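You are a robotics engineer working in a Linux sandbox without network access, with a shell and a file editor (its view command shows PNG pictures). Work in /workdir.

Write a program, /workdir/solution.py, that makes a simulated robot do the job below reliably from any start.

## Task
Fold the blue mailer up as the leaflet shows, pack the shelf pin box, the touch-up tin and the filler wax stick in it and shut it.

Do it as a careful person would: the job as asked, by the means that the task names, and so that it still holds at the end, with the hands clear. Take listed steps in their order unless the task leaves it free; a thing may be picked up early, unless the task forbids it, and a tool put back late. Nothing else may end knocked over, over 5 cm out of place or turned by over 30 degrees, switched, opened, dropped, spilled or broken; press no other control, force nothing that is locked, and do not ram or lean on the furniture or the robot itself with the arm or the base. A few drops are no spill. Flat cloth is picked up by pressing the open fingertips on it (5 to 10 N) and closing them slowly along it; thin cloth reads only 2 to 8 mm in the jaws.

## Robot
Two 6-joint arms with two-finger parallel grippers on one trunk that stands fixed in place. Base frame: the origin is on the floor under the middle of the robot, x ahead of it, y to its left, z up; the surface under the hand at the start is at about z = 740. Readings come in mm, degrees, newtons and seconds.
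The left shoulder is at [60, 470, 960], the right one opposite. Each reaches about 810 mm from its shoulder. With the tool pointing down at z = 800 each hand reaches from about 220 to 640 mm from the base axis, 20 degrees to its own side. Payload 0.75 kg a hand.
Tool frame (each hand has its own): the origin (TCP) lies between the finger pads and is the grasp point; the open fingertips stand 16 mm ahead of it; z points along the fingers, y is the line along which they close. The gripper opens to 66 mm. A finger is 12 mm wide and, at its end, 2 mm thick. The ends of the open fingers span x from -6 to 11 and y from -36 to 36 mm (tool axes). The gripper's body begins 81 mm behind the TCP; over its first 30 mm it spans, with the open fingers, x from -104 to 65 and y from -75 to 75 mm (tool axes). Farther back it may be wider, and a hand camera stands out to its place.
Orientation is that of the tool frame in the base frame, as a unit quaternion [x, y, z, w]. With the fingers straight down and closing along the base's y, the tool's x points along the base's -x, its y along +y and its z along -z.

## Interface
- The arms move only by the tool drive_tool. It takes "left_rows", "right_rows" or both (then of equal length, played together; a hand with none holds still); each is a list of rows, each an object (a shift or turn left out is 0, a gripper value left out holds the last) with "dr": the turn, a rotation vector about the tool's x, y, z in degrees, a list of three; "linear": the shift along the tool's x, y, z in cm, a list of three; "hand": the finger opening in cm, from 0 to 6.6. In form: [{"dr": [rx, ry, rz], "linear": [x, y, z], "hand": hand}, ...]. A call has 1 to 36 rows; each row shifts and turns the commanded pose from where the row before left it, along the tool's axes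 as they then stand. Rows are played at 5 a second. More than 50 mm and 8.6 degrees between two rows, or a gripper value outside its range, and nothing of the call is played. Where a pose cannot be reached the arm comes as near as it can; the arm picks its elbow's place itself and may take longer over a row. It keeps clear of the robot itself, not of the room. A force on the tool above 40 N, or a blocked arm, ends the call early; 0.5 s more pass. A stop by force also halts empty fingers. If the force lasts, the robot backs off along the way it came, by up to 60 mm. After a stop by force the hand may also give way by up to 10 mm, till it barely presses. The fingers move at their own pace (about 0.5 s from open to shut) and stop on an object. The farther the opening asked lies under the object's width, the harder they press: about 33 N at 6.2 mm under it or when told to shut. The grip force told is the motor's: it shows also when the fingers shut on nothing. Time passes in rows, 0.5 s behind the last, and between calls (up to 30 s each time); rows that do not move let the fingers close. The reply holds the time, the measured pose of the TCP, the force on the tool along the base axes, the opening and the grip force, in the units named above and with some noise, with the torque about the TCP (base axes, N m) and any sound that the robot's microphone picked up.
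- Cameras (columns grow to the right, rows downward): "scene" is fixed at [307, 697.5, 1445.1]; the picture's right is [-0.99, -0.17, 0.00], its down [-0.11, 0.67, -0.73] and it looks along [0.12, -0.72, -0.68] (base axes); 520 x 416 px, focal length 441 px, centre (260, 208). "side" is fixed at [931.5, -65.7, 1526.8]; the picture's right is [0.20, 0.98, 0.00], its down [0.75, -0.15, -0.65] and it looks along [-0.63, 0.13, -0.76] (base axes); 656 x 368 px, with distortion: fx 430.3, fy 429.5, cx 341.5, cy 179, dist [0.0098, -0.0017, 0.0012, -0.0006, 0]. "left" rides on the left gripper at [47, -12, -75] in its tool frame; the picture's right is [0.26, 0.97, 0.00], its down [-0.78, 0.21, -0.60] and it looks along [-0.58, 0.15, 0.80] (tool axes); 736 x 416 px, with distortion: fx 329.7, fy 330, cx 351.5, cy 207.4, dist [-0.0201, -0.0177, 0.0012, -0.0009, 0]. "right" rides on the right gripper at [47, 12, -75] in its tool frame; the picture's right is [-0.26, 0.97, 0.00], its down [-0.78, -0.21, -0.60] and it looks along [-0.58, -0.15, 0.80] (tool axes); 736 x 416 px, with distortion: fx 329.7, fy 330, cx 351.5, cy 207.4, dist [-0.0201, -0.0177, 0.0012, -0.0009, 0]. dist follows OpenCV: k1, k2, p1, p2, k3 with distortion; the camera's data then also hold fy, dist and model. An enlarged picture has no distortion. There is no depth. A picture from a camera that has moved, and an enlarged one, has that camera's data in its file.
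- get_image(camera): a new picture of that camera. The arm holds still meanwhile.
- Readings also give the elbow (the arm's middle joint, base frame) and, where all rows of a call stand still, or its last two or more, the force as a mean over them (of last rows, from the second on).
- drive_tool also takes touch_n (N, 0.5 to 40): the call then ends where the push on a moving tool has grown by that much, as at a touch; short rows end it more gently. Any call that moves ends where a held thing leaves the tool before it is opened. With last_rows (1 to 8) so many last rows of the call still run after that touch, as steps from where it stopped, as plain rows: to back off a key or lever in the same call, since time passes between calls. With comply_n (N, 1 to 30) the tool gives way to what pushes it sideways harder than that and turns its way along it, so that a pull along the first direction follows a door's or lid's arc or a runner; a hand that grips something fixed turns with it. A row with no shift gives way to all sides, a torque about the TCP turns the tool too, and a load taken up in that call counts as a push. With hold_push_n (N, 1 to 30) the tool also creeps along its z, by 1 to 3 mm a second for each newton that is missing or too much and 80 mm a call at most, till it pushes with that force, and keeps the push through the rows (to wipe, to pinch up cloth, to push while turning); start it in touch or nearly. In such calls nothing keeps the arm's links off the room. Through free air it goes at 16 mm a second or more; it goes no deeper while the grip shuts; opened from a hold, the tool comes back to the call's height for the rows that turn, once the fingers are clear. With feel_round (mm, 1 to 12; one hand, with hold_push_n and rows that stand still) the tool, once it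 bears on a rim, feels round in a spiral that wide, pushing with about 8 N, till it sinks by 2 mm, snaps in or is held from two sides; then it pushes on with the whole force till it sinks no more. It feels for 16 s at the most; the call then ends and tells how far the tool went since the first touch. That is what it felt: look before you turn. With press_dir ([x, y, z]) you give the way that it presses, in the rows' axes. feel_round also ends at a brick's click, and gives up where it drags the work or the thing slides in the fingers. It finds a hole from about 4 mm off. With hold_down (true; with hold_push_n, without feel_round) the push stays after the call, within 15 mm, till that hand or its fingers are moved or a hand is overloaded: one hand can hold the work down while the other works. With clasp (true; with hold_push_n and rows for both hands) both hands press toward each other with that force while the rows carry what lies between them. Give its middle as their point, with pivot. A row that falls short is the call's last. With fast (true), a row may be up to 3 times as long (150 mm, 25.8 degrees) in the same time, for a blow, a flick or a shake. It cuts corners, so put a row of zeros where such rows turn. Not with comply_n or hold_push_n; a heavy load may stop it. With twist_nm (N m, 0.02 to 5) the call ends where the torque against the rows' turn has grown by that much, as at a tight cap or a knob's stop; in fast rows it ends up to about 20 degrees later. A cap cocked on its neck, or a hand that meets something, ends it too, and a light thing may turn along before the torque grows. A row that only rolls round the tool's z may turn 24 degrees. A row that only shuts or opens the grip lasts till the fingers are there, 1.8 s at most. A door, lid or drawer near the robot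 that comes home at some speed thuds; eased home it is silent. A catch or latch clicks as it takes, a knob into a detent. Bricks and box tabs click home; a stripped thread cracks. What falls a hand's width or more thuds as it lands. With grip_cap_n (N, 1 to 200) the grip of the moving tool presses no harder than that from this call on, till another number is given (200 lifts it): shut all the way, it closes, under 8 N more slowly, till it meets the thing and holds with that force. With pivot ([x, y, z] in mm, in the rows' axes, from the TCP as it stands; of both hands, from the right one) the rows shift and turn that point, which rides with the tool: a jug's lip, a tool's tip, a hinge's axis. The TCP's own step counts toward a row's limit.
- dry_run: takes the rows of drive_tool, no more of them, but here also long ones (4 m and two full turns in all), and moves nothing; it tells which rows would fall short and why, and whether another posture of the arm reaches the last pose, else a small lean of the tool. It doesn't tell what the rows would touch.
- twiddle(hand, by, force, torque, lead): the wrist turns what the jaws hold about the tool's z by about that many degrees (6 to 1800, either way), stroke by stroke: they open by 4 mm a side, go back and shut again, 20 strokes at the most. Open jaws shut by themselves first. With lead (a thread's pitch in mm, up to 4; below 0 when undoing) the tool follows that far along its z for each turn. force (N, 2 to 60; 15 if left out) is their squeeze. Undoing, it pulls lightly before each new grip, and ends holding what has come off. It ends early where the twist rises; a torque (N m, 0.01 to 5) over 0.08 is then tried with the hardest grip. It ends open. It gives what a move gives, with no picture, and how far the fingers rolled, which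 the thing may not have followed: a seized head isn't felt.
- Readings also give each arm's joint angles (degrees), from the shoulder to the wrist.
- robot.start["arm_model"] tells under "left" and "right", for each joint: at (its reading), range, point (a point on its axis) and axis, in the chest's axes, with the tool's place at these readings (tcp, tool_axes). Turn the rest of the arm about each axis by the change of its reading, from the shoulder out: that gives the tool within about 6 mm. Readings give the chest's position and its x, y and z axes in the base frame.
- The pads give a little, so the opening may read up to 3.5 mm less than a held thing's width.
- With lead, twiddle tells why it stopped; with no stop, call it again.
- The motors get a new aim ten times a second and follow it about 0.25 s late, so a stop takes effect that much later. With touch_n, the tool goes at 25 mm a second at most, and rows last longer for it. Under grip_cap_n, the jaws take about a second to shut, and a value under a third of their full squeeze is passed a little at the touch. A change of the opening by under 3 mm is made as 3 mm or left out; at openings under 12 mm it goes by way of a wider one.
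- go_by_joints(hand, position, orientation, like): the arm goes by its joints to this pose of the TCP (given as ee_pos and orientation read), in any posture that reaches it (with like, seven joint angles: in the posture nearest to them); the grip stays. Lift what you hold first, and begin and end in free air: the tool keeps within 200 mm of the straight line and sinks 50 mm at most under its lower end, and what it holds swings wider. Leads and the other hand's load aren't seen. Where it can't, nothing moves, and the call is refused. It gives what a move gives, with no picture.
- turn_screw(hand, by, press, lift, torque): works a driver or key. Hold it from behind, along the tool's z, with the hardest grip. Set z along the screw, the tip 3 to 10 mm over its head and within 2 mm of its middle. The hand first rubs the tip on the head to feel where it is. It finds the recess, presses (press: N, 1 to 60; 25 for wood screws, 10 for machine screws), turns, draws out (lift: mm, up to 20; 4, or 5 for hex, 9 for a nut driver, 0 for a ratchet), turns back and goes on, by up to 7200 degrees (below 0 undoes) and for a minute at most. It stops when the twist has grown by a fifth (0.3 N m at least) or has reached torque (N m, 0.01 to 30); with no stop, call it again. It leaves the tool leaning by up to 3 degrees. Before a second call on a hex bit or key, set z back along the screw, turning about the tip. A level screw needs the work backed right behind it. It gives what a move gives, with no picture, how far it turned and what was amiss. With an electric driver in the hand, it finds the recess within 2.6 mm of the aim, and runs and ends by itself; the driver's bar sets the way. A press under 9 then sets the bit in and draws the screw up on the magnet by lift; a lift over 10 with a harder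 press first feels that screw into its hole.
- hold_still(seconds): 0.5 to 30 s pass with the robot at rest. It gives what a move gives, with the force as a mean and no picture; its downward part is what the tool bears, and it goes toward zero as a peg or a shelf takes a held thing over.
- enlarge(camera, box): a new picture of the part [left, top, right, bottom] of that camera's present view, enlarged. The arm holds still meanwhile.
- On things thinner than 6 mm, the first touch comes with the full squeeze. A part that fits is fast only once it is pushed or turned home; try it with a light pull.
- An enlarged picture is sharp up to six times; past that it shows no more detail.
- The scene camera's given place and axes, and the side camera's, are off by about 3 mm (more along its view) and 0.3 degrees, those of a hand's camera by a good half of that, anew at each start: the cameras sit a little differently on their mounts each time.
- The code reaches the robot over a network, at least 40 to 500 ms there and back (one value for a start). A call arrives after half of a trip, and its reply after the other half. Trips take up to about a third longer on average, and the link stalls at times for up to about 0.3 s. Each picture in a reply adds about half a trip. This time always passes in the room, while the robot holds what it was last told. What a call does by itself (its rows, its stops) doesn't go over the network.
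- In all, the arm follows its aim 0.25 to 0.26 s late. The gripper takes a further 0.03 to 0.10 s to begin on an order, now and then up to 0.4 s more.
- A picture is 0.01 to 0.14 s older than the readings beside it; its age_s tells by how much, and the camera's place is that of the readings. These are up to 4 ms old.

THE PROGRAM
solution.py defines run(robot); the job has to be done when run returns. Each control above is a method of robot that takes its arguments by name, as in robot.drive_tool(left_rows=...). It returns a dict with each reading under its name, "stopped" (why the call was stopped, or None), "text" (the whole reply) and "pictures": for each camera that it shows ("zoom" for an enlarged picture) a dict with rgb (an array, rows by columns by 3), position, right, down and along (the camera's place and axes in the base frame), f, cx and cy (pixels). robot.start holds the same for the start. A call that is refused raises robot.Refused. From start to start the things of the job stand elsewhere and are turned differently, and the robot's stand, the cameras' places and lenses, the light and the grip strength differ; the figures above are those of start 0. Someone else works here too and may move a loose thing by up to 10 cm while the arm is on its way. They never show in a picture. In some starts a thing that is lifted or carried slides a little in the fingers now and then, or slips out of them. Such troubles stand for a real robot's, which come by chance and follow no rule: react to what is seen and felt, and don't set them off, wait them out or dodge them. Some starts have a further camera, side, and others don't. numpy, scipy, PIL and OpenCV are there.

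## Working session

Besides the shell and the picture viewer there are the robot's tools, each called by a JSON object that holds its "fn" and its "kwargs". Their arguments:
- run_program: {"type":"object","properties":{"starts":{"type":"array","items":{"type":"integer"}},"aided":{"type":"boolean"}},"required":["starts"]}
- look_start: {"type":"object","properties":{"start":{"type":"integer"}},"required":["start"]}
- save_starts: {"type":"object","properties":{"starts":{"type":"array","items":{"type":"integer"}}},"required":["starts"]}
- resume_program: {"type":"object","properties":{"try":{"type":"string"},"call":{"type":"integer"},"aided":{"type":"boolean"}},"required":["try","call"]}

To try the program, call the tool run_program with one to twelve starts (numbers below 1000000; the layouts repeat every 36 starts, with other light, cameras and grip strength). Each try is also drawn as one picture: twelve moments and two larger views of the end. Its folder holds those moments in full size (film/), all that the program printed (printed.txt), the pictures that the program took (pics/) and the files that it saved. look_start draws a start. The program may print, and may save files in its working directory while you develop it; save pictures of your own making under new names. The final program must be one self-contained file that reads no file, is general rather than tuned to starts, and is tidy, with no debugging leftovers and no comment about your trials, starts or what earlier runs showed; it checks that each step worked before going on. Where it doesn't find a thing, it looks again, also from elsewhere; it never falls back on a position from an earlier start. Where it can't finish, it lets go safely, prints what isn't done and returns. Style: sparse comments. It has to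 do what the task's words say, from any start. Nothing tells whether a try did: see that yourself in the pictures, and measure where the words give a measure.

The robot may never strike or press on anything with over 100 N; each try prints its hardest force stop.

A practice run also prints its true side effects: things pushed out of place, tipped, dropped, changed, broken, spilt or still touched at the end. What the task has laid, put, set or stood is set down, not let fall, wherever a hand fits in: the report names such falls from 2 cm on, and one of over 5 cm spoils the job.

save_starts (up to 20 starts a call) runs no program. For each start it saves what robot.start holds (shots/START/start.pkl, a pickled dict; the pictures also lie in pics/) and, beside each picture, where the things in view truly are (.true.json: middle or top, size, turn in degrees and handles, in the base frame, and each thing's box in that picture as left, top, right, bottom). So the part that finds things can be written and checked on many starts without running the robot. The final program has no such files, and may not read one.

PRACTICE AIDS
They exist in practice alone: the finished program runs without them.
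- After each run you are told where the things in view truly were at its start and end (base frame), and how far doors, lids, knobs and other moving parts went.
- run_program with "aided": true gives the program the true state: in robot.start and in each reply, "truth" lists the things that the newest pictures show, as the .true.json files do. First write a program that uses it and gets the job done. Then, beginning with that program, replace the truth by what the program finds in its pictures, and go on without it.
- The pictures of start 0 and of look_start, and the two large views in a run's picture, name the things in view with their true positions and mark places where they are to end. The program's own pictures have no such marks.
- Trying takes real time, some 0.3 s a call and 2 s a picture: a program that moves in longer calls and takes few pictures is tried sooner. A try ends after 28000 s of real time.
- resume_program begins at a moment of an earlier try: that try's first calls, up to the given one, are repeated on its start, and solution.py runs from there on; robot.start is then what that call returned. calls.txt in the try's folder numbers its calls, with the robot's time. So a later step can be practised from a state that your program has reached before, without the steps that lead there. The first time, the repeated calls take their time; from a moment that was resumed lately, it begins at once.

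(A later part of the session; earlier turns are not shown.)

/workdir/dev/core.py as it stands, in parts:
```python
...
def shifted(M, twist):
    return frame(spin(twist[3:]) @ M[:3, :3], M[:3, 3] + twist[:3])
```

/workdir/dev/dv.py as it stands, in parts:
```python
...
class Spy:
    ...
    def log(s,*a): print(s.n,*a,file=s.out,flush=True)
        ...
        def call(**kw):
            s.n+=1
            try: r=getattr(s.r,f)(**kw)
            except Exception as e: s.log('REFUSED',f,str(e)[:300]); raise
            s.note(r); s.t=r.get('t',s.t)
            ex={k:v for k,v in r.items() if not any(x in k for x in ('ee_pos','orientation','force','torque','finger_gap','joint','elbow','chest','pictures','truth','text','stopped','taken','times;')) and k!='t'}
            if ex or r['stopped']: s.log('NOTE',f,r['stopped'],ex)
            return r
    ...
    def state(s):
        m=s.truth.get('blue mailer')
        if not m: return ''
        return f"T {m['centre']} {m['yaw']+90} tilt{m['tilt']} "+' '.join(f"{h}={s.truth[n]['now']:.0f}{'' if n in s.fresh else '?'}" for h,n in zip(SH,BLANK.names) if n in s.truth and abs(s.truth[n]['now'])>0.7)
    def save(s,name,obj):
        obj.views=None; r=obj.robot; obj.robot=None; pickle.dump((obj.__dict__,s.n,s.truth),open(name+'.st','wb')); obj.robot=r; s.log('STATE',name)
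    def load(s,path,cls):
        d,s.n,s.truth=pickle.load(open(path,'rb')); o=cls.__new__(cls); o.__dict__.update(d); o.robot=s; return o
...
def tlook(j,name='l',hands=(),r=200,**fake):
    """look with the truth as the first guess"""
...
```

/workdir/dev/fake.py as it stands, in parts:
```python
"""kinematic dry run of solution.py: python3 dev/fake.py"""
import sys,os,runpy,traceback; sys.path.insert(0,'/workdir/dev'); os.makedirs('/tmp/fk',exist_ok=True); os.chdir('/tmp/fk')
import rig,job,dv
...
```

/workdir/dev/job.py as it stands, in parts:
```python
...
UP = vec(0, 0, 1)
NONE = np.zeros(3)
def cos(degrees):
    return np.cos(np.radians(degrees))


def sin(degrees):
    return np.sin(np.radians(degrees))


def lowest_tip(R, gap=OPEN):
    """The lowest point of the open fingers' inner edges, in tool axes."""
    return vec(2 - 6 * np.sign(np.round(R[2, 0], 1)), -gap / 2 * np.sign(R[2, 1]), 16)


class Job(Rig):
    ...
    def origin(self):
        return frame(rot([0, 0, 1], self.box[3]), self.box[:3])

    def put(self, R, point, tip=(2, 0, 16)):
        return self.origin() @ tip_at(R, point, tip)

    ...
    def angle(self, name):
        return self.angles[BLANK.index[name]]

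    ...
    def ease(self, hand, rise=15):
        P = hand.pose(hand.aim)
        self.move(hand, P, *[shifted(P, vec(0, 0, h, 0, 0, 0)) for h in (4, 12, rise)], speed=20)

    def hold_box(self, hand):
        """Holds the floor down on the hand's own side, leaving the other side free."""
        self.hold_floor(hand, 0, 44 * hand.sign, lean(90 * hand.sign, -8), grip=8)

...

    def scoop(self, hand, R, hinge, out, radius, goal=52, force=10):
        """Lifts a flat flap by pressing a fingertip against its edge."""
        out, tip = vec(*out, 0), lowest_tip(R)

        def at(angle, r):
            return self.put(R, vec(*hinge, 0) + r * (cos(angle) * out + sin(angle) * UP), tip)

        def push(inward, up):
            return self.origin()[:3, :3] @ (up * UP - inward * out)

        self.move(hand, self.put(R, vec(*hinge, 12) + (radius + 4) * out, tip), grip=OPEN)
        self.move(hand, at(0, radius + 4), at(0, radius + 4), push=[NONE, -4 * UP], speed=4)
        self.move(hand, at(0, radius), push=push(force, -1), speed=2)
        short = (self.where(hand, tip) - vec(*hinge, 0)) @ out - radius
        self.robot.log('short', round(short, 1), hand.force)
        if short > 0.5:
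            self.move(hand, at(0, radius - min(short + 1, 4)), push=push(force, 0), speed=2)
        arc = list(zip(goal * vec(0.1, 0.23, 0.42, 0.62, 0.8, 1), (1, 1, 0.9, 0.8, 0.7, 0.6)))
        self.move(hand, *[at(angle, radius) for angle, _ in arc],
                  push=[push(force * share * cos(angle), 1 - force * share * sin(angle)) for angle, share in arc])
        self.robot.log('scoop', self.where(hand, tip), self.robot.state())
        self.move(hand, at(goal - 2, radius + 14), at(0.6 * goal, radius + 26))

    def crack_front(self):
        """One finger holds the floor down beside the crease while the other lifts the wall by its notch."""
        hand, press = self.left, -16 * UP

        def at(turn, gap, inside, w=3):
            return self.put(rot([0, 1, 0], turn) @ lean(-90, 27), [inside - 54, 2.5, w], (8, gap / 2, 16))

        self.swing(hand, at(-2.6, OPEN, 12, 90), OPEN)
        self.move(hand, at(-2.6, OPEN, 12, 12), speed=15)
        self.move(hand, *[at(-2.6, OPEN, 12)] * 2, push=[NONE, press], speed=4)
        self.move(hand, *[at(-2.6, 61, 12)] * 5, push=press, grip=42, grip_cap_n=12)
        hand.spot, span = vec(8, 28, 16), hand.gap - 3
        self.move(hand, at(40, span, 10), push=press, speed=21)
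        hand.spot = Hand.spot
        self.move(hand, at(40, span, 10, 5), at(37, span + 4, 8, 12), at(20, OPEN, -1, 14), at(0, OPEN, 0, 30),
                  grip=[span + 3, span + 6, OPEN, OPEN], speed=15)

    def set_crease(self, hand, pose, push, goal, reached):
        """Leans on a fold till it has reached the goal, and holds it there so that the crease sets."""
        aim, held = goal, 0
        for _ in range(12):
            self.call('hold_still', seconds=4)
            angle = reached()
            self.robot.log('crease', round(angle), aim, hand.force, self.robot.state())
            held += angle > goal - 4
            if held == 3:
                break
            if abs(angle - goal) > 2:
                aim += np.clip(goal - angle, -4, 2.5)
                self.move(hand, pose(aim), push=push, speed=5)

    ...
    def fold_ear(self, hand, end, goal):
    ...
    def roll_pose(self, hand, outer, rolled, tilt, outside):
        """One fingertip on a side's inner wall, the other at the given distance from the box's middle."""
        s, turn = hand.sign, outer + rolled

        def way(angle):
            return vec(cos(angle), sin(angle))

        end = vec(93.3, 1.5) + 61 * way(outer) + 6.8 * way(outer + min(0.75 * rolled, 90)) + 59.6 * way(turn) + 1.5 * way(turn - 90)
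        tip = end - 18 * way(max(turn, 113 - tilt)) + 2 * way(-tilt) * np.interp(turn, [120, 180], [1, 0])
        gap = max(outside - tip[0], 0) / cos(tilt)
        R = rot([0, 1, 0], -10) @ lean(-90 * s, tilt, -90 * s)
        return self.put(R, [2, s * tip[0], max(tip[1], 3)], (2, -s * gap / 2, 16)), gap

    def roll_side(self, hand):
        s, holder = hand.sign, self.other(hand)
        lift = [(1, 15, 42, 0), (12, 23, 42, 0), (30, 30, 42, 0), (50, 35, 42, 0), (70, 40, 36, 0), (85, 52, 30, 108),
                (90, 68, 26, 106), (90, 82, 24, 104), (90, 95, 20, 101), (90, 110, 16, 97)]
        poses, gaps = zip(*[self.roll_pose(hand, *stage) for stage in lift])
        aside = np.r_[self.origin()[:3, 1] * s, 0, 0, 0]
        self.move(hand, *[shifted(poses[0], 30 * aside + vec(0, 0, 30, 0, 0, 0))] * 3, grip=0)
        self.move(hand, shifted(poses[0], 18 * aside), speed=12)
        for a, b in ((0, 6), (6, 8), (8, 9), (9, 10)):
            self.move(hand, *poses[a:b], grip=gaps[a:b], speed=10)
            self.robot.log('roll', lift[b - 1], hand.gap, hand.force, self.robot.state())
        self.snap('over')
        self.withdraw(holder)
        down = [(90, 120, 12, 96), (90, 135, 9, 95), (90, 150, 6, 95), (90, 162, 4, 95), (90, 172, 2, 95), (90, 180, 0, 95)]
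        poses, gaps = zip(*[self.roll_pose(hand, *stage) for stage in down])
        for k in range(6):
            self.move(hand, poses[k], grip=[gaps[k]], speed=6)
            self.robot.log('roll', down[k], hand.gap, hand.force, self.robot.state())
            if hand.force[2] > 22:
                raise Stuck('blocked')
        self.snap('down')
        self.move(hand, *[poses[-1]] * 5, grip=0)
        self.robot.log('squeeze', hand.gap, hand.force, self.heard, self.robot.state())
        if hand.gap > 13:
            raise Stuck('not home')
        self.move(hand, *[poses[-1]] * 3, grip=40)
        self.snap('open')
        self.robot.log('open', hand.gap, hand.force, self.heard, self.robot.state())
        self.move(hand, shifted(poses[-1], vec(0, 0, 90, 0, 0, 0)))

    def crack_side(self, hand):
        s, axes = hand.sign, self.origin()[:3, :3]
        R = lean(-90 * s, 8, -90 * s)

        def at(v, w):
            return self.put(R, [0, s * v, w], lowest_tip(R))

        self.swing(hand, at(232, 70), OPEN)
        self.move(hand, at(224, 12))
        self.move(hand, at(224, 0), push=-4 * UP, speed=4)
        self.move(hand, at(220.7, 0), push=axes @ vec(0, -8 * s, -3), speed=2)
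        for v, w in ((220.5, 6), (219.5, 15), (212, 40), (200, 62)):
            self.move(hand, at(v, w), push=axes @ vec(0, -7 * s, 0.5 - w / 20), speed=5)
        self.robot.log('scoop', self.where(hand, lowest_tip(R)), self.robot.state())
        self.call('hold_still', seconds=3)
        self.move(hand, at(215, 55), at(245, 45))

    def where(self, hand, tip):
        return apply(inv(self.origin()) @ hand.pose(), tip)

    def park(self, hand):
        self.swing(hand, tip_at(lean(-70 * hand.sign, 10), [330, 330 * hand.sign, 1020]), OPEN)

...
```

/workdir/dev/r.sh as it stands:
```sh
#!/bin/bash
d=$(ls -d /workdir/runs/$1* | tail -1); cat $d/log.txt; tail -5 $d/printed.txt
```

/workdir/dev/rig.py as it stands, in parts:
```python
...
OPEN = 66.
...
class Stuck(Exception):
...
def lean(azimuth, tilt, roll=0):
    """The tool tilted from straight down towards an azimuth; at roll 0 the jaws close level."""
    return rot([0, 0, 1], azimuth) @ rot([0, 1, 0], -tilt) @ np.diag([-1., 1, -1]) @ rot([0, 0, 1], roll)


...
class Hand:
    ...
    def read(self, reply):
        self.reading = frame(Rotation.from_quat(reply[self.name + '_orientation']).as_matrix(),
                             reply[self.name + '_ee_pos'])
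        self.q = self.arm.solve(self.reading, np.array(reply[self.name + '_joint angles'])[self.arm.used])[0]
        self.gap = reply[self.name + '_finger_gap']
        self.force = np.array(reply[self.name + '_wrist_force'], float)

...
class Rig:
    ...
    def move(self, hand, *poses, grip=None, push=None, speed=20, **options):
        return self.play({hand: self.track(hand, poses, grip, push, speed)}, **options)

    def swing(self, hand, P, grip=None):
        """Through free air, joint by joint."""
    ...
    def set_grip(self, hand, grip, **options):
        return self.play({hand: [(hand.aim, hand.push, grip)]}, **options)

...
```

View /tmp/a.png

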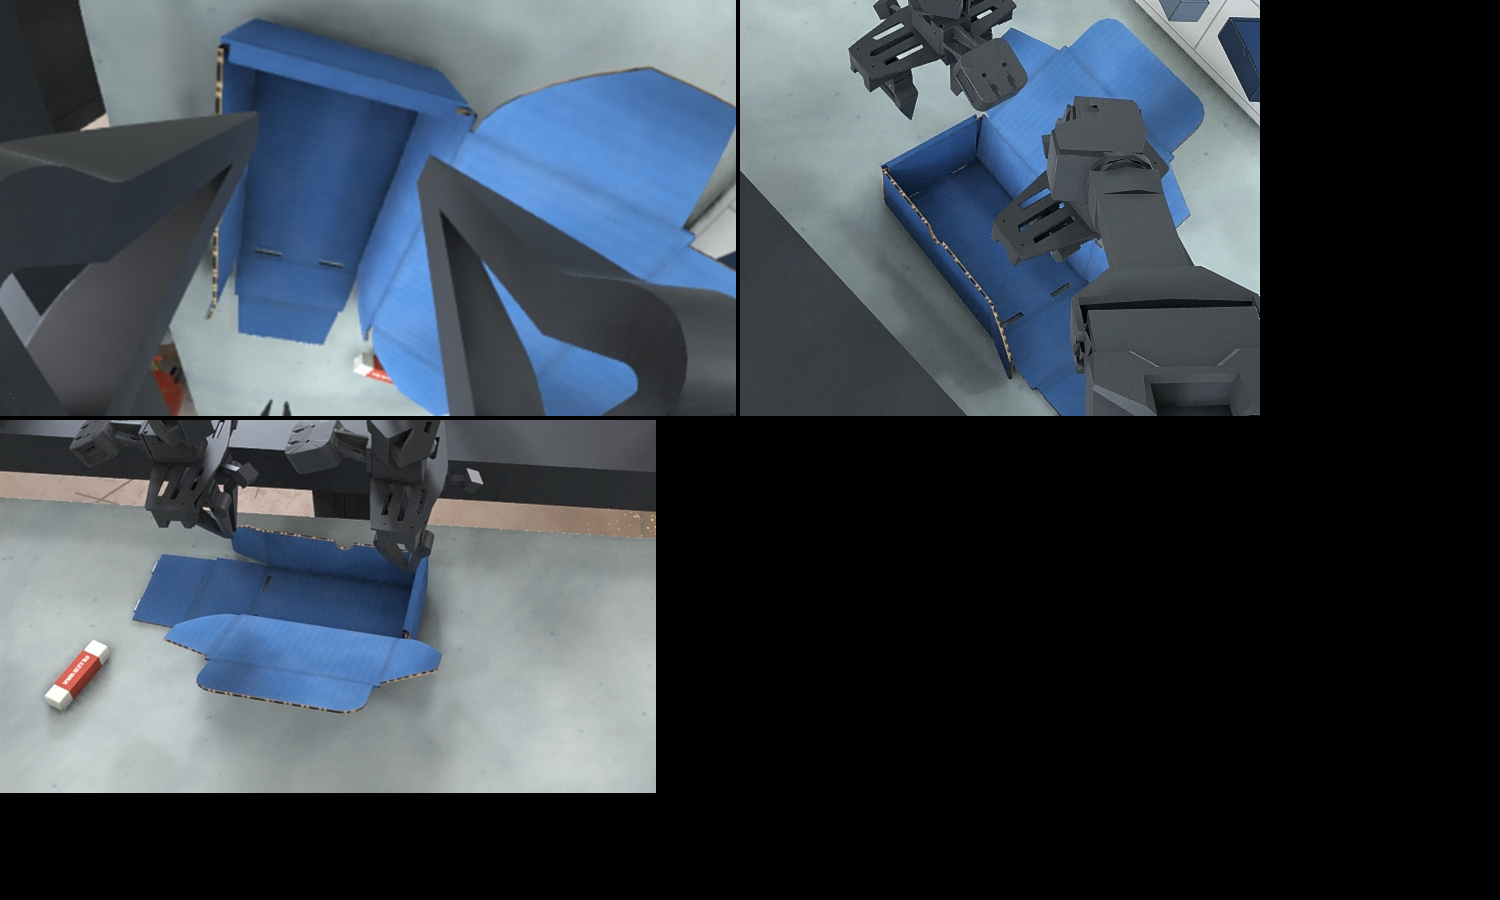

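```bash
cd /workdir; cat > solution.py <<'E'
import sys; sys.path.insert(0,'/workdir/dev')
from dv import *
from job import *
def run(robot):
    spy=Spy(robot); j=spy.load('/workdir/runs/042_start2/left.st',Job)
    L,Rr=j.left,j.right
    s=1
    def at(w,u=0,tilt=0):
        R=rot([0,1,0],-4)@lean(-90*s,tilt,-90*s)
        return j.put(R,[u,s*90,w],(2,0,16))
    def say(n,r):
        T=spy.truth; a=[T['left '+k]['now'] for k in ('outer','top','inner')]
        spy.log(n,L.gap,r.get('left_gripper_force'),j.where(L,(2,-L.gap/2,16)),L.force,j.heard,a,round(sum(a),1))
    j.swing(L,at(100),30)
    say('a',j.move(L,at(12),speed=10))
    say('b',j.move(L,at(4.5),speed=4))
    for k in range(3):
        say('sq',j.move(L,*[at(4.5)]*4,grip=0))
        say('rel',j.move(L,*[at(4.5)]*3,grip=20))
    say('up',j.move(L,at(25),speed=4))
    for cap,f in ((10,25),(16,30)):
        say('sq',j.move(L,*[at(25)]*5,grip=0,grip_cap_n=cap))
        say('dn',j.move(L,at(23),push=-f*UP,speed=4))
        say('h',j.call('hold_still',seconds=2))
        say('un',j.move(L,at(23),speed=4))
        say('rel',j.move(L,*[at(25)]*3,grip=20,grip_cap_n=200))
    j.move(L,at(100))
    tlook(j,'done',[L])
    spy.save('left',j)
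E
python3 dev/fake.py | tail -3
```

```text
left [ 53.  30.  82.  -3.  48. -36.] [53. 40. 90.  1. 69. 51.] step 6.6
```

{"fn": "resume_program", "kwargs": {"try": "042_start2", "call": 261, "aided": true}}

```text
start 2: the program ran to its end; ended at 578 s after 24 calls; force stops 0; side effects: none; picture: runs/043_start2/film.png
truly, at the start (base frame, mm): blue mailer middle [355.0, 51.0, 741.0], turned -98.0 degrees; shelf pin box middle [428.0, 408.0, 749.0], turned -58.0 degrees; blue mailer inside top [359.0, 51.0, 743.0], turned -98.0 degrees; touch-up tin middle [602.0, 251.0, 749.0], turned -122.0 degrees; filler wax stick middle [445.0, -258.0, 748.0], turned -22.0 degrees; blue mailer right outer wall middle [338.0, -71.0, 741.0], turned to -0.0 degrees (shut 90.0, open 0.0); blue mailer right wall top middle [333.0, -105.0, 741.0], turned to 0.0 degrees (shut 90.0, open 0.0); blue mailer right back ear middle [421.0, -73.0, 741.0], turned to 0.0 degrees (shut 90.0, open 0.0); blue mailer right front ear middle [257.0, -50.0, 741.0], turned to -0.0 degrees (shut 90.0, open 0.0); blue mailer right inner wall middle [328.0, -138.0, 741.0], turned to 0.0 degrees (shut 90.0, open 0.0); blue mailer left inner wall middle [381.0, 241.0, 741.0], turned to 0.0 degrees (shut 90.0, open 0.0); blue mailer back wall middle [439.0, 40.0, 741.0], turned to -0.0 degrees (shut 90.0, open 0.0); blue mailer left wall top middle [376.0, 208.0, 741.0], turned to 0.0 degrees (shut 90.0, open 0.0); blue mailer front wall middle [271.0, 63.0, 741.0], turned to 0.0 degrees (shut 90.0, open 0.0); blue mailer right lid wing middle [506.0, -75.0, 741.0], turned to 0.0 degrees (shut 90.0, open 0.0); blue mailer left outer wall middle [372.0, 174.0, 741.0],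 turned to -0.0 degrees (shut 90.0, open 0.0)
truly, at the end (base frame, mm): blue mailer middle [332.0, 0.0, 741.0], turned -96.0 degrees; shelf pin box middle [428.0, 408.0, 749.0], turned -58.0 degrees; blue mailer inside top [336.0, 0.0, 743.0], turned -96.0 degrees; touch-up tin middle [602.0, 251.0, 749.0], turned -122.0 degrees; filler wax stick middle [445.0, -258.0, 748.0], turned -22.0 degrees; blue mailer left wall top middle [342.0, 90.0, 803.0], turned to 81.5 degrees (shut 90.0, open 0.0); blue mailer left inner wall middle [341.0, 86.0, 774.0], turned to 97.9 degrees (shut 90.0, open 0.0); blue mailer left outer wall middle [342.0, 93.0, 772.0], turned to 89.6 degrees (shut 90.0, open 0.0); blue mailer left front ear middle [311.0, 93.0, 772.0], turned to 89.5 degrees (shut 90.0, open 0.0); blue mailer left lid wing middle [440.0, 93.0, 836.0], turned to 14.9 degrees (shut 90.0, open 0.0); blue mailer right lid wing middle [421.0, -115.0, 831.0], turned to 0.5 degrees (shut 90.0, open 0.0); blue mailer right back ear middle [380.0, -119.0, 770.0], turned to -13.3 degrees (shut 90.0, open 0.0); blue mailer right front ear middle [258.0, -105.0, 770.0], turned to -15.5 degrees (shut 90.0, open 0.0); blue mailer back wall middle [387.0, -6.0, 772.0], turned to 87.4 degrees (shut 90.0, open 0.0); blue mailer lid middle [432.0, -11.0, 831.0], turned to -54.3 degrees (shut 90.0, open 0.0); blue mailer right outer wall middle [318.0, -123.0, 742.0], turned to 0.2 degrees (shut 90.0, open 0.0)
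truly, parts that move: blue mailer right outer wall turns from 90 (shut) to 0 (open) degrees: -0 at the start, -0 to 0.2 on the way, 0.2 at the end; blue mailer right wall top turns from 90 (shut) to 0 (open) degrees: 0 at the start, 0 to 0.1 on the way, 0.1 at the end; blue mailer right back ear turns from 90 (shut) to 0 (open) degrees: 0 at the start, -16.3 to 0 on the way, -13.3 at the end; blue mailer right front ear turns from 90 (shut) to 0 (open) degrees: -0 at the start, -15.5 to -0 on the way, -15.5 at the end; blue mailer right inner wall turns from 90 (shut) to 0 (open) degrees: 0 at the start, 0 to 0 on the way, 0 at the end; blue mailer left inner wall turns from 90 (shut) to 0 (open) degrees: 0 at the start, 0 to 110.6 on the way, 97.9 at the end; blue mailer back wall turns from 90 (shut) to 0 (open) degrees: -0 at the start, -0 to 87.4 on the way, 87.4 at the end; blue mailer left wall top turns from 90 (shut) to 0 (open) degrees: 0 at the start, 0 to 81.8 on the way, 81.5 at the end
```

```bash
cd /workdir; dev/r.sh 043
```

```text
263 a 30.4 0.0 [-0.8 74.1 13. ] [ 2.5 -1.2  2. ]  [89.8, 69.8, 108.5] 268.1
264 b 30.4 0.1 [-1.4 74.4  5.4] [ 1.7 -1.5  3.6]  [89.8, 69.8, 108.5] 268.1
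265 sq 8.1 33.3 [-1.7 86.4  3.5] [ 0.1 -2.5  5.3]  [90.0, 72.4, 107.8] 270.2
266 rel 20.0 0.1 [-1.9 80.   3.5] [ 0.8 -1.1  0.2]  [89.8, 69.6, 109.0] 268.4
267 sq 8.1 33.1 [-1.3 86.4  3.5] [-0.1  0.  -0.2]  [90.0, 71.0, 109.1] 270.1
268 rel 20.0 0.1 [-2.1 80.4  3.5] [-2.3  3.4  0.5]  [89.8, 69.6, 109.1] 268.5
269 sq 8.1 33.4 [-1.5 86.7  3.5] [-0.9 -0.1  1.2]  [90.0, 69.7, 110.4] 270.1
270 rel 20.5 0.8 [-1.7 80.3  3.4] [-0.5  0.   0.2]  [89.1, 70.3, 98.9] 258.3
271 up 20.2 1.0 [-3.6 81.6 21.7] [ 0.   1.6 -4.7]  [89.2, 71.6, 98.4] 259.2
272 sq 8.8 9.1 [-2.5 85.3 24.9] [ 2.2 -2.4 -2.9]  [90.0, 69.5, 110.6] 270.1
273 dn 8.8 10.0 [-10.   92.7   3.8] [ 3.9 -5.  13. ]  [90.1, 72.7, 107.4] 270.2
274 h 8.8 9.8 [-10.   92.7   3.5] [ 2.7 -4.6 12.9]  [90.0, 76.0, 104.3] 270.3
275 un 8.8 9.2 [-9.3 91.   4.8] [-0.6  0.8 -3.5]  [89.9, 76.2, 104.1] 270.2
276 rel 19.8 0.1 [-4.8 80.9 21.5] [-0.6  1.2 -4.7]  [89.7, 75.9, 103.3] 268.9
277 sq 8.6 15.7 [-3.1 84.6 25.8] [ 0.7 -0.1 -0.6]  [89.7, 76.8, 103.4] 269.9
278 NOTE drive_tool None {'heard': 'click, click'}
278 dn 9.2 16.9 [-3.2 84.9 22.3] [ 3.5 -4.8 27.2] heard: click, click [89.7, 80.6, 99.8] 270.1
279 h 8.8 15.6 [-3.6 85.5 19.1] [ 3.9 -5.8 24.2] heard: click, click [89.6, 81.8, 98.6] 270.0
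280 un 8.6 16.1 [-4.1 86.  19.2] [-5.6  6.9  0.1] heard: click, click [89.7, 81.8, 98.6] 270.1
281 rel 19.6 0.0 [-4.4 79.2 22.9] [-0.3 -0.1 -4.1] heard: click, click [89.6, 81.5, 97.9] 269.0
285 LOOK done [333.    2.6 740.   -6.4] 0.91 T [332.0, 0.0, 741.0] -6.0 tilt0 front=88? back=87 lid=-54 lfe=90 lbe=90? lw=15 lo=90 lt=82 li=98 rfe=-16 rbe=-13
285 STATE left
```

```bash
cd /workdir
python3 - <<'E'
import re
p='/workdir/dev/job.py'; s=open(p).read()
s=s.replace("tip = end - 18 * way(max(turn, 113 - tilt))","tip = end - np.interp(rolled, [120, 150, 162], [18, 10, 3]) * way(max(turn, 113 - tilt))")
s=s.replace("[2, s * tip[0], max(tip[1], 3)]","[2, s * tip[0], max(tip[1], 6)]")
a=s.index("        down = [(90, 120"); b=s.index("    def crack_side")
s=s[:a]+'''        down = [(90, 120, 12, 97), (90, 135, 9, 97), (90, 150, 6, 97), (90, 162, 4, 96)]
        poses, gaps = zip(*[self.roll_pose(hand, *stage) for stage in down])
        for k in range(4):
            self.move(hand, poses[k], grip=[gaps[k]], speed=6)
            self.robot.log('roll', down[k], hand.gap, hand.force, self.robot.state())
            if hand.force[2] > 22:
                raise Stuck('blocked')
        self.seat_tabs(hand)

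    def astride(self, hand, w, v=90):
        return self.put(rot([0, 1, 0], -5) @ lean(-90 * hand.sign, 0, -90 * hand.sign), [0, v * hand.sign, w])

    def seat_tabs(self, hand):
        """Squeezes the inner wall home at its foot, then drags it down till its tabs click into their slots."""
        self.heard = ''
        for _ in range(4):
            self.move(hand, *[self.astride(hand, 6, v) for v in (87, 90, 90, 90, 90)], grip=0)
            self.robot.log('squeeze', hand.gap, hand.force, self.heard, self.robot.state())
            if hand.gap < 10:
                break
            self.set_grip(hand, 27)
        else:
            raise Stuck('not home')
        for squeeze in (16, 18, 20, 21, 21):
            self.move(hand, *[self.astride(hand, w) for w in (6, 6, 34)], grip=18, speed=10)
            self.move(hand, *[self.astride(hand, 34)] * 5, grip=0, grip_cap_n=squeeze)
            self.move(hand, *[self.astride(hand, w) for w in (32, 22, 14, 14, 14)], push=-1.6 * squeeze * UP, speed=4)
            self.robot.log('drag', hand.gap, self.where(hand, (2, 0, 16)), hand.force, self.heard, self.robot.state())
            self.move(hand, self.astride(hand, 12))
            if self.heard.count('click') >= 2:
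                break
        self.move(hand, *[self.astride(hand, w) for w in (12, 12, 100)], grip=26, grip_cap_n=200)

    def press_rim(self, hand):
        R = lean(-90 * hand.sign, 0)
        self.swing(hand, self.put(R, [0, 86 * hand.sign, 95]), 50)
        self.move(hand, *[self.put(R, [0, 86 * hand.sign, w]) for w in (72, 65, 64, 64, 64)],
                  push=[NONE, NONE] + [-22 * UP] * 3, speed=6)
        self.robot.log('rim', self.where(hand, (2, 0, 16)), hand.force, self.heard, self.robot.state())
        self.ease(hand, 40)

'''+s[b:]
open(p,'w').write(s)
E
cat > solution.py <<'E'
import sys; sys.path.insert(0,'/workdir/dev')
from dv import *
from job import *
def run(robot):
    spy=Spy(robot); j=spy.load('/workdir/runs/043_start2/left.st',Job)
    L,Rr=j.left,j.right
    j.park(Rr)
    j.press_rim(L); tlook(j,'rim')
    j.swing(L,j.astride(L,100),30); j.move(L,j.astride(L,35)); j.move(L,*[j.astride(L,35)]*4,grip=0)
    j.box=vec(360,0,740,0); j.move(L,j.astride(L,35),speed=8); j.move(L,j.astride(L,35),push=-12*UP)
    tlook(j,'moved')
    j.fold_ear(Rr,-1,158); tlook(j,'e1',right_front_ear=94)
    j.fold_ear(Rr,1,158); tlook(j,'e2',right_back_ear=94)
    spy.save('ears',j)
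    j.move(L,*[j.astride(L,w) for w in (35,35,35,100)],grip=26); j.hold_box(L); tlook(j,'held')
    j.crack_side(Rr); tlook(j,'crack',right_top=10)
    if j.angle('right top')+j.angle('right inner')<5: return
    spy.save('crack',j)
    j.roll_side(Rr); j.park(L); tlook(j,'rolled'); j.press_rim(Rr); j.park(Rr); tlook(j,'box')
    spy.save('box',j)
E
python3 dev/fake.py
```

```text
right [  15.  -16.   83.   -6.   21. -159.] [ 54.  49. 149. 141.  76. 136.] step 21.6
left [ 22. -15.  78.  -4.  50. -48.] [ 54.  45. 111.   9.  78. 141.] step 6.8
CLOSE run:19 roll_side:290 (18, 'right', 'rail/wrist')
CLOSE roll_side:293 withdraw:80 (16, 'left', 'cam/rail')
```

{"fn": "resume_program", "kwargs": {"try": "043_start2", "call": 285, "aided": true}}

```text
start 2: the program ran to its end; ended at 771 s after 89 calls; force stops 0; side effects: none; picture: runs/044_start2/film.png
truly, at the start (base frame, mm): blue mailer middle [355.0, 51.0, 741.0], turned -98.0 degrees; shelf pin box middle [428.0, 408.0, 749.0], turned -58.0 degrees; blue mailer inside top [359.0, 51.0, 743.0], turned -98.0 degrees; touch-up tin middle [602.0, 251.0, 749.0], turned -122.0 degrees; filler wax stick middle [445.0, -258.0, 748.0], turned -22.0 degrees; blue mailer right outer wall middle [338.0, -71.0, 741.0], turned to -0.0 degrees (shut 90.0, open 0.0); blue mailer right wall top middle [333.0, -105.0, 741.0], turned to 0.0 degrees (shut 90.0, open 0.0); blue mailer right back ear middle [421.0, -73.0, 741.0], turned to 0.0 degrees (shut 90.0, open 0.0); blue mailer right front ear middle [257.0, -50.0, 741.0], turned to -0.0 degrees (shut 90.0, open 0.0); blue mailer right inner wall middle [328.0, -138.0, 741.0], turned to 0.0 degrees (shut 90.0, open 0.0); blue mailer left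 inner wall middle [381.0, 241.0, 741.0], turned to 0.0 degrees (shut 90.0, open 0.0); blue mailer back wall middle [439.0, 40.0, 741.0], turned to -0.0 degrees (shut 90.0, open 0.0); blue mailer left wall top middle [376.0, 208.0, 741.0], turned to 0.0 degrees (shut 90.0, open 0.0); blue mailer front wall middle [271.0, 63.0, 741.0], turned to 0.0 degrees (shut 90.0, open 0.0); blue mailer right lid wing middle [506.0, -75.0, 741.0], turned to 0.0 degrees (shut 90.0, open 0.0); blue mailer left outer wall middle [372.0, 174.0, 741.0], turned to -0.0 degrees (shut 90.0, open 0.0)
truly, at the end (base frame, mm): blue mailer middle [359.0, -2.0, 741.0], turned -92.0 degrees; shelf pin box middle [428.0, 408.0, 749.0], turned -58.0 degrees; blue mailer inside top [363.0, -2.0, 743.0], turned -92.0 degrees; touch-up tin middle [602.0, 251.0, 749.0], turned -122.0 degrees; filler wax stick middle [445.0, -258.0, 748.0], turned -22.0 degrees; blue mailer right inner wall middle [353.0, -192.0, 752.0], turned to 4.3 degrees (shut 90.0, open 0.0); blue mailer right lid wing middle [451.0, -109.0, 834.0], turned to 0.5 degrees (shut 90.0, open 0.0); blue mailer left lid wing middle [453.0, 99.0, 839.0], turned to 14.9 degrees (shut 90.0, open 0.0); blue mailer left wall top middle [361.0, 88.0, 803.0], turned to 89.3 degrees (shut 90.0, open 0.0); blue mailer right wall top middle [354.0, -160.0, 743.0], turned to 11.3 degrees (shut 90.0, open 0.0); blue mailer right front ear middle [326.0, -94.0, 770.0], turned to 82.8 degrees (shut 90.0, open 0.0); blue mailer left outer wall middle [361.0, 91.0, 772.0], turned to 89.6 degrees (shut 90.0, open 0.0); blue mailer right outer wall middle [355.0, -126.0, 742.0], turned to 0.9 degrees (shut 90.0, open 0.0); blue mailer right back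 ear middle [386.0, -95.0, 770.0], turned to 84.3 degrees (shut 90.0, open 0.0); blue mailer left inner wall middle [361.0, 84.0, 773.0], turned to 90.1 degrees (shut 90.0, open 0.0); blue mailer left back ear middle [391.0, 87.0, 770.0], turned to 89.5 degrees (shut 90.0, open 0.0)
truly, parts that move: blue mailer right outer wall turns from 90 (shut) to 0 (open) degrees: -0 at the start, -0.1 to 9.8 on the way, 0.9 at the end; blue mailer right wall top turns from 90 (shut) to 0 (open) degrees: 0 at the start, 0 to 27.3 on the way, 11.3 at the end; blue mailer right back ear turns from 90 (shut) to 0 (open) degrees: 0 at the start, -16.3 to 161.3 on the way, 84.3 at the end; blue mailer right front ear turns from 90 (shut) to 0 (open) degrees: -0 at the start, -15.5 to 165.5 on the way, 82.8 at the end; blue mailer right inner wall turns from 90 (shut) to 0 (open) degrees: 0 at the start, -1.6 to 14.8 on the way, 4.3 at the end; blue mailer left inner wall turns from 90 (shut) to 0 (open) degrees: 0 at the start, 0 to 110.6 on the way, 90.1 at the end; blue mailer back wall turns from 90 (shut) to 0 (open) degrees: -0 at the start, -0 to 91.3 on the way, 91.2 at the end; blue mailer left wall top turns from 90 (shut) to 0 (open) degrees: 0 at the start, 0 to 91.4 on the way, 89.3 at the end
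```

```bash
cd /workdir; dev/r.sh 044 | sed 's/front=88.\? //; s/lid=-5..\? //; s/lfe=90.\? lbe=90.\? lw=15.\? //'
```

```text
288 rim [-3.4 85.9 62.1] [ 2.1 -3.8 27.6] heard: click, click T [332.0, 0.0, 742.0] -6.0 tilt0 back=88 lo=90 lt=91 li=89 rfe=-16 rbe=-13
291 LOOK rim [332.9   2.9 740.   -6.3] 0.92 T [332.0, 1.0, 741.0] -6.0 tilt0 back=88 lo=90 lt=90 li=89 rfe=-16 rbe=-13?
298 LOOK moved [361.6  -0.9 740.    0.4] 0.93 T [360.0, -3.0, 741.0] 0.0 tilt0 back=88 lo=90 lt=90 li=90 rfe=-16 rbe=-13
301 ear [-41.6 -60.8  20.4] [-0.1 -2.3  1.2] T [360.0, -3.0, 742.0] 0.0 tilt0 back=88 lo=90 lt=90 li=90 rfe=165 rbe=-13
302 held [-42.1 -59.6  20.4] [-0.7 -3.5  2.3] T [360.0, -3.0, 741.0] 0.0 tilt0 back=88 lo=90 lt=91 li=90 rfe=166 rbe=-13
305 LOOK e1 [361.4  -1.1 740.    0.3] 0.91 T [360.0, -3.0, 741.0] 0.0 tilt0 back=88 lo=90 lt=91 li=90 rfe=99 rbe=-13?
308 ear [ 40.7 -60.5  24.6] [-4.1 -4.1  3.8] T [360.0, -3.0, 741.0] 0.0 tilt0 back=88 lo=90 lt=91 li=90 rfe=99 rbe=160
309 held [ 41.7 -59.2  24.2] [-1.6 -1.6  2.8] T [360.0, -3.0, 741.0] 0.0 tilt0 back=88 lo=90 lt=91 li=90 rfe=99 rbe=161
312 LOOK e2 [361.6  -1.1 740.    0.4] 0.92 T [360.0, -3.0, 741.0] 0.0 tilt0 back=88? lo=90 lt=91 li=90 rfe=99? rbe=97
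312 STATE ears
318 LOOK held [361.7  -1.  740.    0.4] 0.91 T [360.0, -3.0, 741.0] 0.0 tilt0 back=88 lo=90 lt=89 li=90 rfe=99? rbe=97
326 scoop [  -1.3 -194.9   61.2] T [360.0, -3.0, 741.0] 1.0 tilt0 back=88 lo=90 lt=89 li=90 rfe=99 rbe=97 ro=10 rt=27 ri=15
330 LOOK crack [361.6  -0.6 740.    0.6] 0.9 T [360.0, -3.0, 741.0] 1.0 tilt0 back=88 lo=90 lt=89 li=90 rfe=99 rbe=97? rt=8 ri=-2
330 STATE crack
333 roll (85, 52, 30, 108) 47.5 [-4.  -3.4  2.4] T [361.0, -1.0, 741.0] 1.0 tilt0 back=88 lo=90 lt=89 li=90 rfe=99 rbe=96 rt=11 ri=-2?
334 roll (90, 82, 24, 104) 61.4 [-3.7 -5.1  1. ] T [361.0, -1.0, 741.0] 1.0 tilt0 back=88 lo=90 lt=89 li=90 rfe=99 rbe=96 rt=11 ri=-2?
335 roll (90, 95, 20, 101) 58.3 [-4.2 -5.4  1.4] T [361.0, -1.0, 741.0] 1.0 tilt0 back=88 lo=90 lt=89 li=90 rfe=99 rbe=96 rt=11 ri=-2?
336 roll (90, 110, 16, 97) 52.4 [-4.6 -5.3  1. ] T [361.0, -1.0, 741.0] 1.0 tilt0 back=88 lo=90 lt=89 li=90 rfe=99 rbe=96 rt=11 ri=-2?
340 roll (90, 120, 12, 97) 48.2 [-3.9 -5.3  0.9] T [361.0, -1.0, 741.0] 1.0 tilt0 back=88 lo=90 lt=89 li=90 rfe=99 rbe=96 rt=11 ri=-2?
341 roll (90, 135, 9, 97) 45.1 [-3.6 -6.   1.2] T [361.0, -1.0, 741.0] 1.0 tilt0 back=88 lo=90 lt=89 li=90 rfe=99 rbe=96 rt=11 ri=-2?
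342 roll (90, 150, 6, 97) 36.5 [-3.7 -6.1  1.6] T [361.0, -1.0, 741.0] 1.0 tilt0 back=88 lo=90 lt=89 li=90 rfe=99 rbe=96 rt=11 ri=-2?
343 roll (90, 162, 4, 96) 28.8 [-4.  -5.6  2.3] T [361.0, -1.0, 741.0] 1.0 tilt0 back=88 lo=90 lt=89 li=90 rfe=99 rbe=96 rt=11 ri=-2?
344 squeeze 2.0 [ 0.5  1.2 -3. ]  T [363.0, -9.0, 745.0] -2.0 tilt4 back=88 lo=90 lt=89 li=90 rfe=98 rbe=98 ro=1 rt=11 ri=4
347 drag 2.6 [  2.6 -94.2  17.2] [ 2.5 -0.8 29.6]  T [359.0, -5.0, 742.0] 0.0 tilt0 back=91 lo=90 lt=89 li=90 rfe=88 rbe=87 rt=11 ri=4
351 drag 2.6 [  1.3 -94.7  14.3] [ 2.3  0.1 30.9]  T [358.0, -4.0, 742.0] 0.0 tilt0 front=90? back=91 lo=90 lt=89 li=90 rfe=86 rbe=85 rt=11 ri=4
355 drag 2.4 [  0.4 -95.   13.4] [ 3.7  3.3 32. ]  T [358.0, -2.0, 742.0] -1.0 tilt0 front=90? back=91 lo=90 lt=89 li=90 rfe=84 rbe=83 rt=11 ri=4
359 drag 2.6 [ -1.4 -97.1  11.4] [ 4.   2.3 31.4]  T [358.0, -2.0, 743.0] -1.0 tilt1 front=90? back=91 lo=90 lt=89 li=90 rfe=81 rbe=81 ro=1 rt=11 ri=4
363 drag 2.6 [ -0.9 -96.9  11.5] [ 4.6  3.1 30.7]  T [358.0, -2.0, 743.0] -2.0 tilt1 front=90? back=91 lo=90 lt=89 li=90 rfe=81 rbe=81 ro=1 rt=11 ri=4
368 LOOK rolled [359.9  -0.1 740.   -1.6] 0.88 T [359.0, -2.0, 741.0] -2.0 tilt0 front=90 back=91 lo=90? lt=89 li=90? rfe=84 rbe=84 ro=1 rt=11 ri=4
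370 rim [ -1.9 -91.5  57. ] [ 7.2  6.4 26.3]  T [359.0, -2.0, 742.0] -2.0 tilt1 front=91 back=91 lo=90? lt=89 li=90 rfe=83 rbe=84 ro=1 rt=11 ri=4
374 LOOK box [359.8  -0.1 740.   -1.6] 0.91 T [359.0, -2.0, 741.0] -2.0 tilt0 front=91? back=91? lo=90 lt=89 li=90 rfe=83 rbe=84 ro=1 rt=11 ri=4
374 STATE box
```

```bash
cd /workdir
python3 - <<'E'
p='/workdir/dev/job.py'; s=open(p).read()
s=s.replace("[2, s * tip[0], max(tip[1], 6)]","[2, s * tip[0], max(tip[1], 3 + rolled / 54)]")
a=s.index("        for v, w in ((220.5, 6)"); b=s.index("    def where")
s=s[:a]+'''        for v, w in ((220.5, 6), (219.5, 15), (212, 40)):
            self.move(hand, at(v, w), push=axes @ vec(0, -7 * s, 0.5 - w / 20), speed=5)
        self.move(hand, at(198, 52), at(176, 54), push=axes @ vec(0, -4 * s, -1), speed=6)
        self.robot.log('scoop', self.where(hand, lowest_tip(R)), self.robot.state())
        self.call('hold_still', seconds=3)
        self.move(hand, at(200, 52), at(240, 52))

'''+s[b:]
open(p,'w').write(s)
E
cat > solution.py <<'E'
import sys; sys.path.insert(0,'/workdir/dev')
from dv import *
from job import *
def run(robot):
    spy=Spy(robot); j=spy.load('/workdir/runs/044_start2/ears.st',Job)
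    L,Rr=j.left,j.right
    j.move(L,*[j.astride(L,w) for w in (35,35,35,100)],grip=26); j.hold_box(L); tlook(j,'held')
    j.crack_side(Rr); tlook(j,'crack',right_top=20)
    if j.angle('right top')+j.angle('right inner')<12: return
    spy.save('crack',j)
    j.roll_side(Rr); j.park(L); tlook(j,'rolled'); j.press_rim(Rr); j.park(Rr); tlook(j,'box')
    spy.save('box',j)
E
python3 dev/fake.py
```

```text
left [ 22. -15.  78.  -4.  50. -48.] [ 53.  45. 111.   9.  78. 141.] step 6.8
right [  14.  -16.   83.   -6.   22. -132.] [ 53.  40. 135. 104.  76.  60.] step 21.7
CLOSE run:11 roll_side:290 (18, 'right', 'rail/wrist')
CLOSE roll_side:293 withdraw:80 (16, 'left', 'cam/rail')
```

{"fn": "resume_program", "kwargs": {"try": "044_start2", "call": 312, "aided": true}}

```text
start 2: the program ran to its end; ended at 688 s after 18 calls; force stops 0; side effects: sp box is still touched; picture: runs/045_start2/film.png
truly, at the start (base frame, mm): blue mailer middle [355.0, 51.0, 741.0], turned -98.0 degrees; shelf pin box middle [428.0, 408.0, 749.0], turned -58.0 degrees; blue mailer inside top [359.0, 51.0, 743.0], turned -98.0 degrees; touch-up tin middle [602.0, 251.0, 749.0], turned -122.0 degrees; filler wax stick middle [445.0, -258.0, 748.0], turned -22.0 degrees; blue mailer right outer wall middle [338.0, -71.0, 741.0], turned to -0.0 degrees (shut 90.0, open 0.0); blue mailer right wall top middle [333.0, -105.0, 741.0], turned to 0.0 degrees (shut 90.0, open 0.0); blue mailer right back ear middle [421.0, -73.0, 741.0], turned to 0.0 degrees (shut 90.0, open 0.0); blue mailer right front ear middle [257.0, -50.0, 741.0], turned to -0.0 degrees (shut 90.0, open 0.0); blue mailer right inner wall middle [328.0, -138.0, 741.0], turned to 0.0 degrees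 (shut 90.0, open 0.0); blue mailer left inner wall middle [381.0, 241.0, 741.0], turned to 0.0 degrees (shut 90.0, open 0.0); blue mailer back wall middle [439.0, 40.0, 741.0], turned to -0.0 degrees (shut 90.0, open 0.0); blue mailer left wall top middle [376.0, 208.0, 741.0], turned to 0.0 degrees (shut 90.0, open 0.0); blue mailer front wall middle [271.0, 63.0, 741.0], turned to 0.0 degrees (shut 90.0, open 0.0); blue mailer right lid wing middle [506.0, -75.0, 741.0], turned to 0.0 degrees (shut 90.0, open 0.0); blue mailer left outer wall middle [372.0, 174.0, 741.0], turned to -0.0 degrees (shut 90.0, open 0.0)
truly, at the end (base frame, mm): blue mailer middle [361.0, -3.0, 741.0], turned -89.0 degrees; shelf pin box middle [428.0, 408.0, 749.0], turned -58.0 degrees; blue mailer inside top [365.0, -3.0, 743.0], turned -89.0 degrees; touch-up tin middle [602.0, 251.0, 749.0], turned -122.0 degrees; filler wax stick middle [396.0, -290.0, 749.0], turned -21.0 degrees; blue mailer left inner wall middle [360.0, 84.0, 773.0], turned to 90.0 degrees (shut 90.0, open 0.0); blue mailer left outer wall middle [360.0, 91.0, 772.0], turned to 89.5 degrees (shut 90.0, open 0.0); blue mailer left front ear middle [329.0, 87.0, 771.0], turned to 89.5 degrees (shut 90.0, open 0.0); blue mailer left back ear middle [391.0, 88.0, 771.0], turned to 89.5 degrees (shut 90.0, open 0.0); blue mailer left wall top middle [360.0, 87.0, 803.0], turned to 89.3 degrees (shut 90.0, open 0.0); blue mailer right inner wall middle [362.0, -193.0, 748.0], turned to -0.7 degrees (shut 90.0, open 0.0); blue mailer front wall middle [306.0, -3.0, 772.0], turned to 88.3 degrees (shut 90.0, open 0.0); blue mailer back wall middle [415.0, -2.0, 772.0], turned to 88.2 degrees (shut 90.0, open 0.0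); blue mailer right wall top middle [362.0, -161.0, 742.0], turned to 10.7 degrees (shut 90.0, open 0.0); blue mailer right outer wall middle [362.0, -127.0, 742.0], turned to 0.1 degrees (shut 90.0, open 0.0); blue mailer right front ear middle [330.0, -89.0, 771.0], turned to 99.2 degrees (shut 90.0, open 0.0)
truly, parts that move: blue mailer right outer wall turns from 90 (shut) to 0 (open) degrees: -0 at the start, -0 to 4.1 on the way, 0.1 at the end; blue mailer right wall top turns from 90 (shut) to 0 (open) degrees: 0 at the start, 0 to 15 on the way, 10.7 at the end; blue mailer right back ear turns from 90 (shut) to 0 (open) degrees: 0 at the start, -13.3 to 161.3 on the way, 96.6 at the end; blue mailer right front ear turns from 90 (shut) to 0 (open) degrees: -0 at the start, -15.5 to 165.5 on the way, 99.2 at the end; blue mailer right inner wall turns from 90 (shut) to 0 (open) degrees: 0 at the start, -0.7 to 14.6 on the way, -0.7 at the end; blue mailer left inner wall turns from 90 (shut) to 0 (open) degrees: 0 at the start, 0 to 97.9 on the way, 90 at the end; blue mailer back wall turns from 90 (shut) to 0 (open) degrees: -0 at the start, -0 to 88.2 on the way, 88.2 at the end; blue mailer left wall top turns from 90 (shut) to 0 (open) degrees: 0 at the start, 0 to 91.4 on the way, 89.3 at the end
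```

```bash
cd /workdir; dev/r.sh 045 | sed 's/front=88.\? //; s/lid=-5..\? //; s/lfe=90.\? lbe=90.\? lw=15.\? //; s/lo=90.\? lt=...\? li=...\? //'
```

```text
318 LOOK held [361.6  -1.  740.    0.4] 0.91 T [360.0, -3.0, 741.0] 0.0 tilt0 back=88 rfe=99? rbe=97
326 scoop [  -1.5 -171.6   54.2] T [361.0, -3.0, 741.0] 1.0 tilt0 back=88 rfe=99 rbe=97 rt=11
330 LOOK crack [361.6  -0.7 740.    0.6] 0.91 T [361.0, -3.0, 741.0] 1.0 tilt0 back=88 rfe=99 rbe=97? rt=11
```

```bash
cd /workdir; python3 - <<'E'
p='/workdir/dev/job.py'; s=open(p).read()
a=s.index("    def scoop("); b=s.index("    def crack_front")
s=s[:a]+'''    def scoop(self, hand, R, hinge, out, radius, goal=55, force=8.5):
        """Lifts a flat flap by pressing a fingertip against its edge."""
        hinge, out, tip = vec(*hinge, 0), vec(*out, 0), lowest_tip(R)

        def way(angle):
            return cos(angle) * out + sin(angle) * UP

        def at(angle, r, up=0):
            return self.put(R, hinge + r * way(angle) + up * UP, tip)

        def push(angle, up):
            return self.origin()[:3, :3] @ (up * UP - force * way(angle))

        self.swing(hand, at(0, radius + 10, 70), OPEN)
        self.move(hand, at(0, radius + 5, 12))
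        self.move(hand, at(0, radius + 5), push=-4 * UP, speed=4)
        self.move(hand, at(0, radius), push=push(0, -3), speed=2)
        miss = (self.where(hand, tip) - hinge) @ out - radius
        self.robot.log('miss', round(miss, 1), self.where(hand, tip), hand.force)
        hinge += np.clip(miss, -3, 3) * out
        self.move(hand, at(5, radius), at(13, radius), push=[push(5, 1), push(13, 2)], speed=5)
        arc = np.linspace(24, goal, 4)
        self.move(hand, *[at(angle, radius) for angle in arc], push=[push(angle / 2, 0) for angle in arc], speed=8)
        self.robot.log('scoop', self.where(hand, tip), hand.force, self.robot.state())
        self.call('hold_still', seconds=3)
        self.move(hand, at(goal - 6, radius + 8), at(0.55 * goal, radius + 28))

'''+s[b:]
a=s.index("    def crack_side"); b=s.index("    def where")
s=s[:a]+'''    def crack_side(self, hand):
        s = hand.sign
        self.scoop(hand, lean(-90 * s, 8, -90 * s), (0, 158 * s), (0, s), 62.7)

'''+s[b:]
s=s.replace('''        self.move(hand, shifted(poses[0], 18 * aside), speed=12)
''','''        entry = [self.put(poses[0][:3, :3].T.T if False else self.origin()[:3, :3].T @ poses[0][:3, :3], [2, v * s, 1.3]) for v in (232, 212)]
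        self.move(hand, shifted(entry[0], vec(0, 0, 8, 0, 0, 0)), *entry, push=[NONE, -2 * UP, -2 * UP], speed=6)
''').replace("poses[0][:3, :3].T.T if False else ","").replace("((0, 6), (6, 8)","((1, 6), (6, 8)")
open(p,'w').write(s)
E
python3 dev/fake.py
```

```text
left [ 22. -15.  78.  -4.  50. -48.] [ 53.  45. 111.   9.  78. 141.] step 6.8
right [  14.  -16.   83.   -6.   22. -132.] [ 53.  40. 135. 105.  76.  60.] step 21.8
CLOSE run:11 roll_side:295 (18, 'right', 'rail/wrist')
CLOSE roll_side:298 withdraw:80 (16, 'left', 'cam/rail')
```

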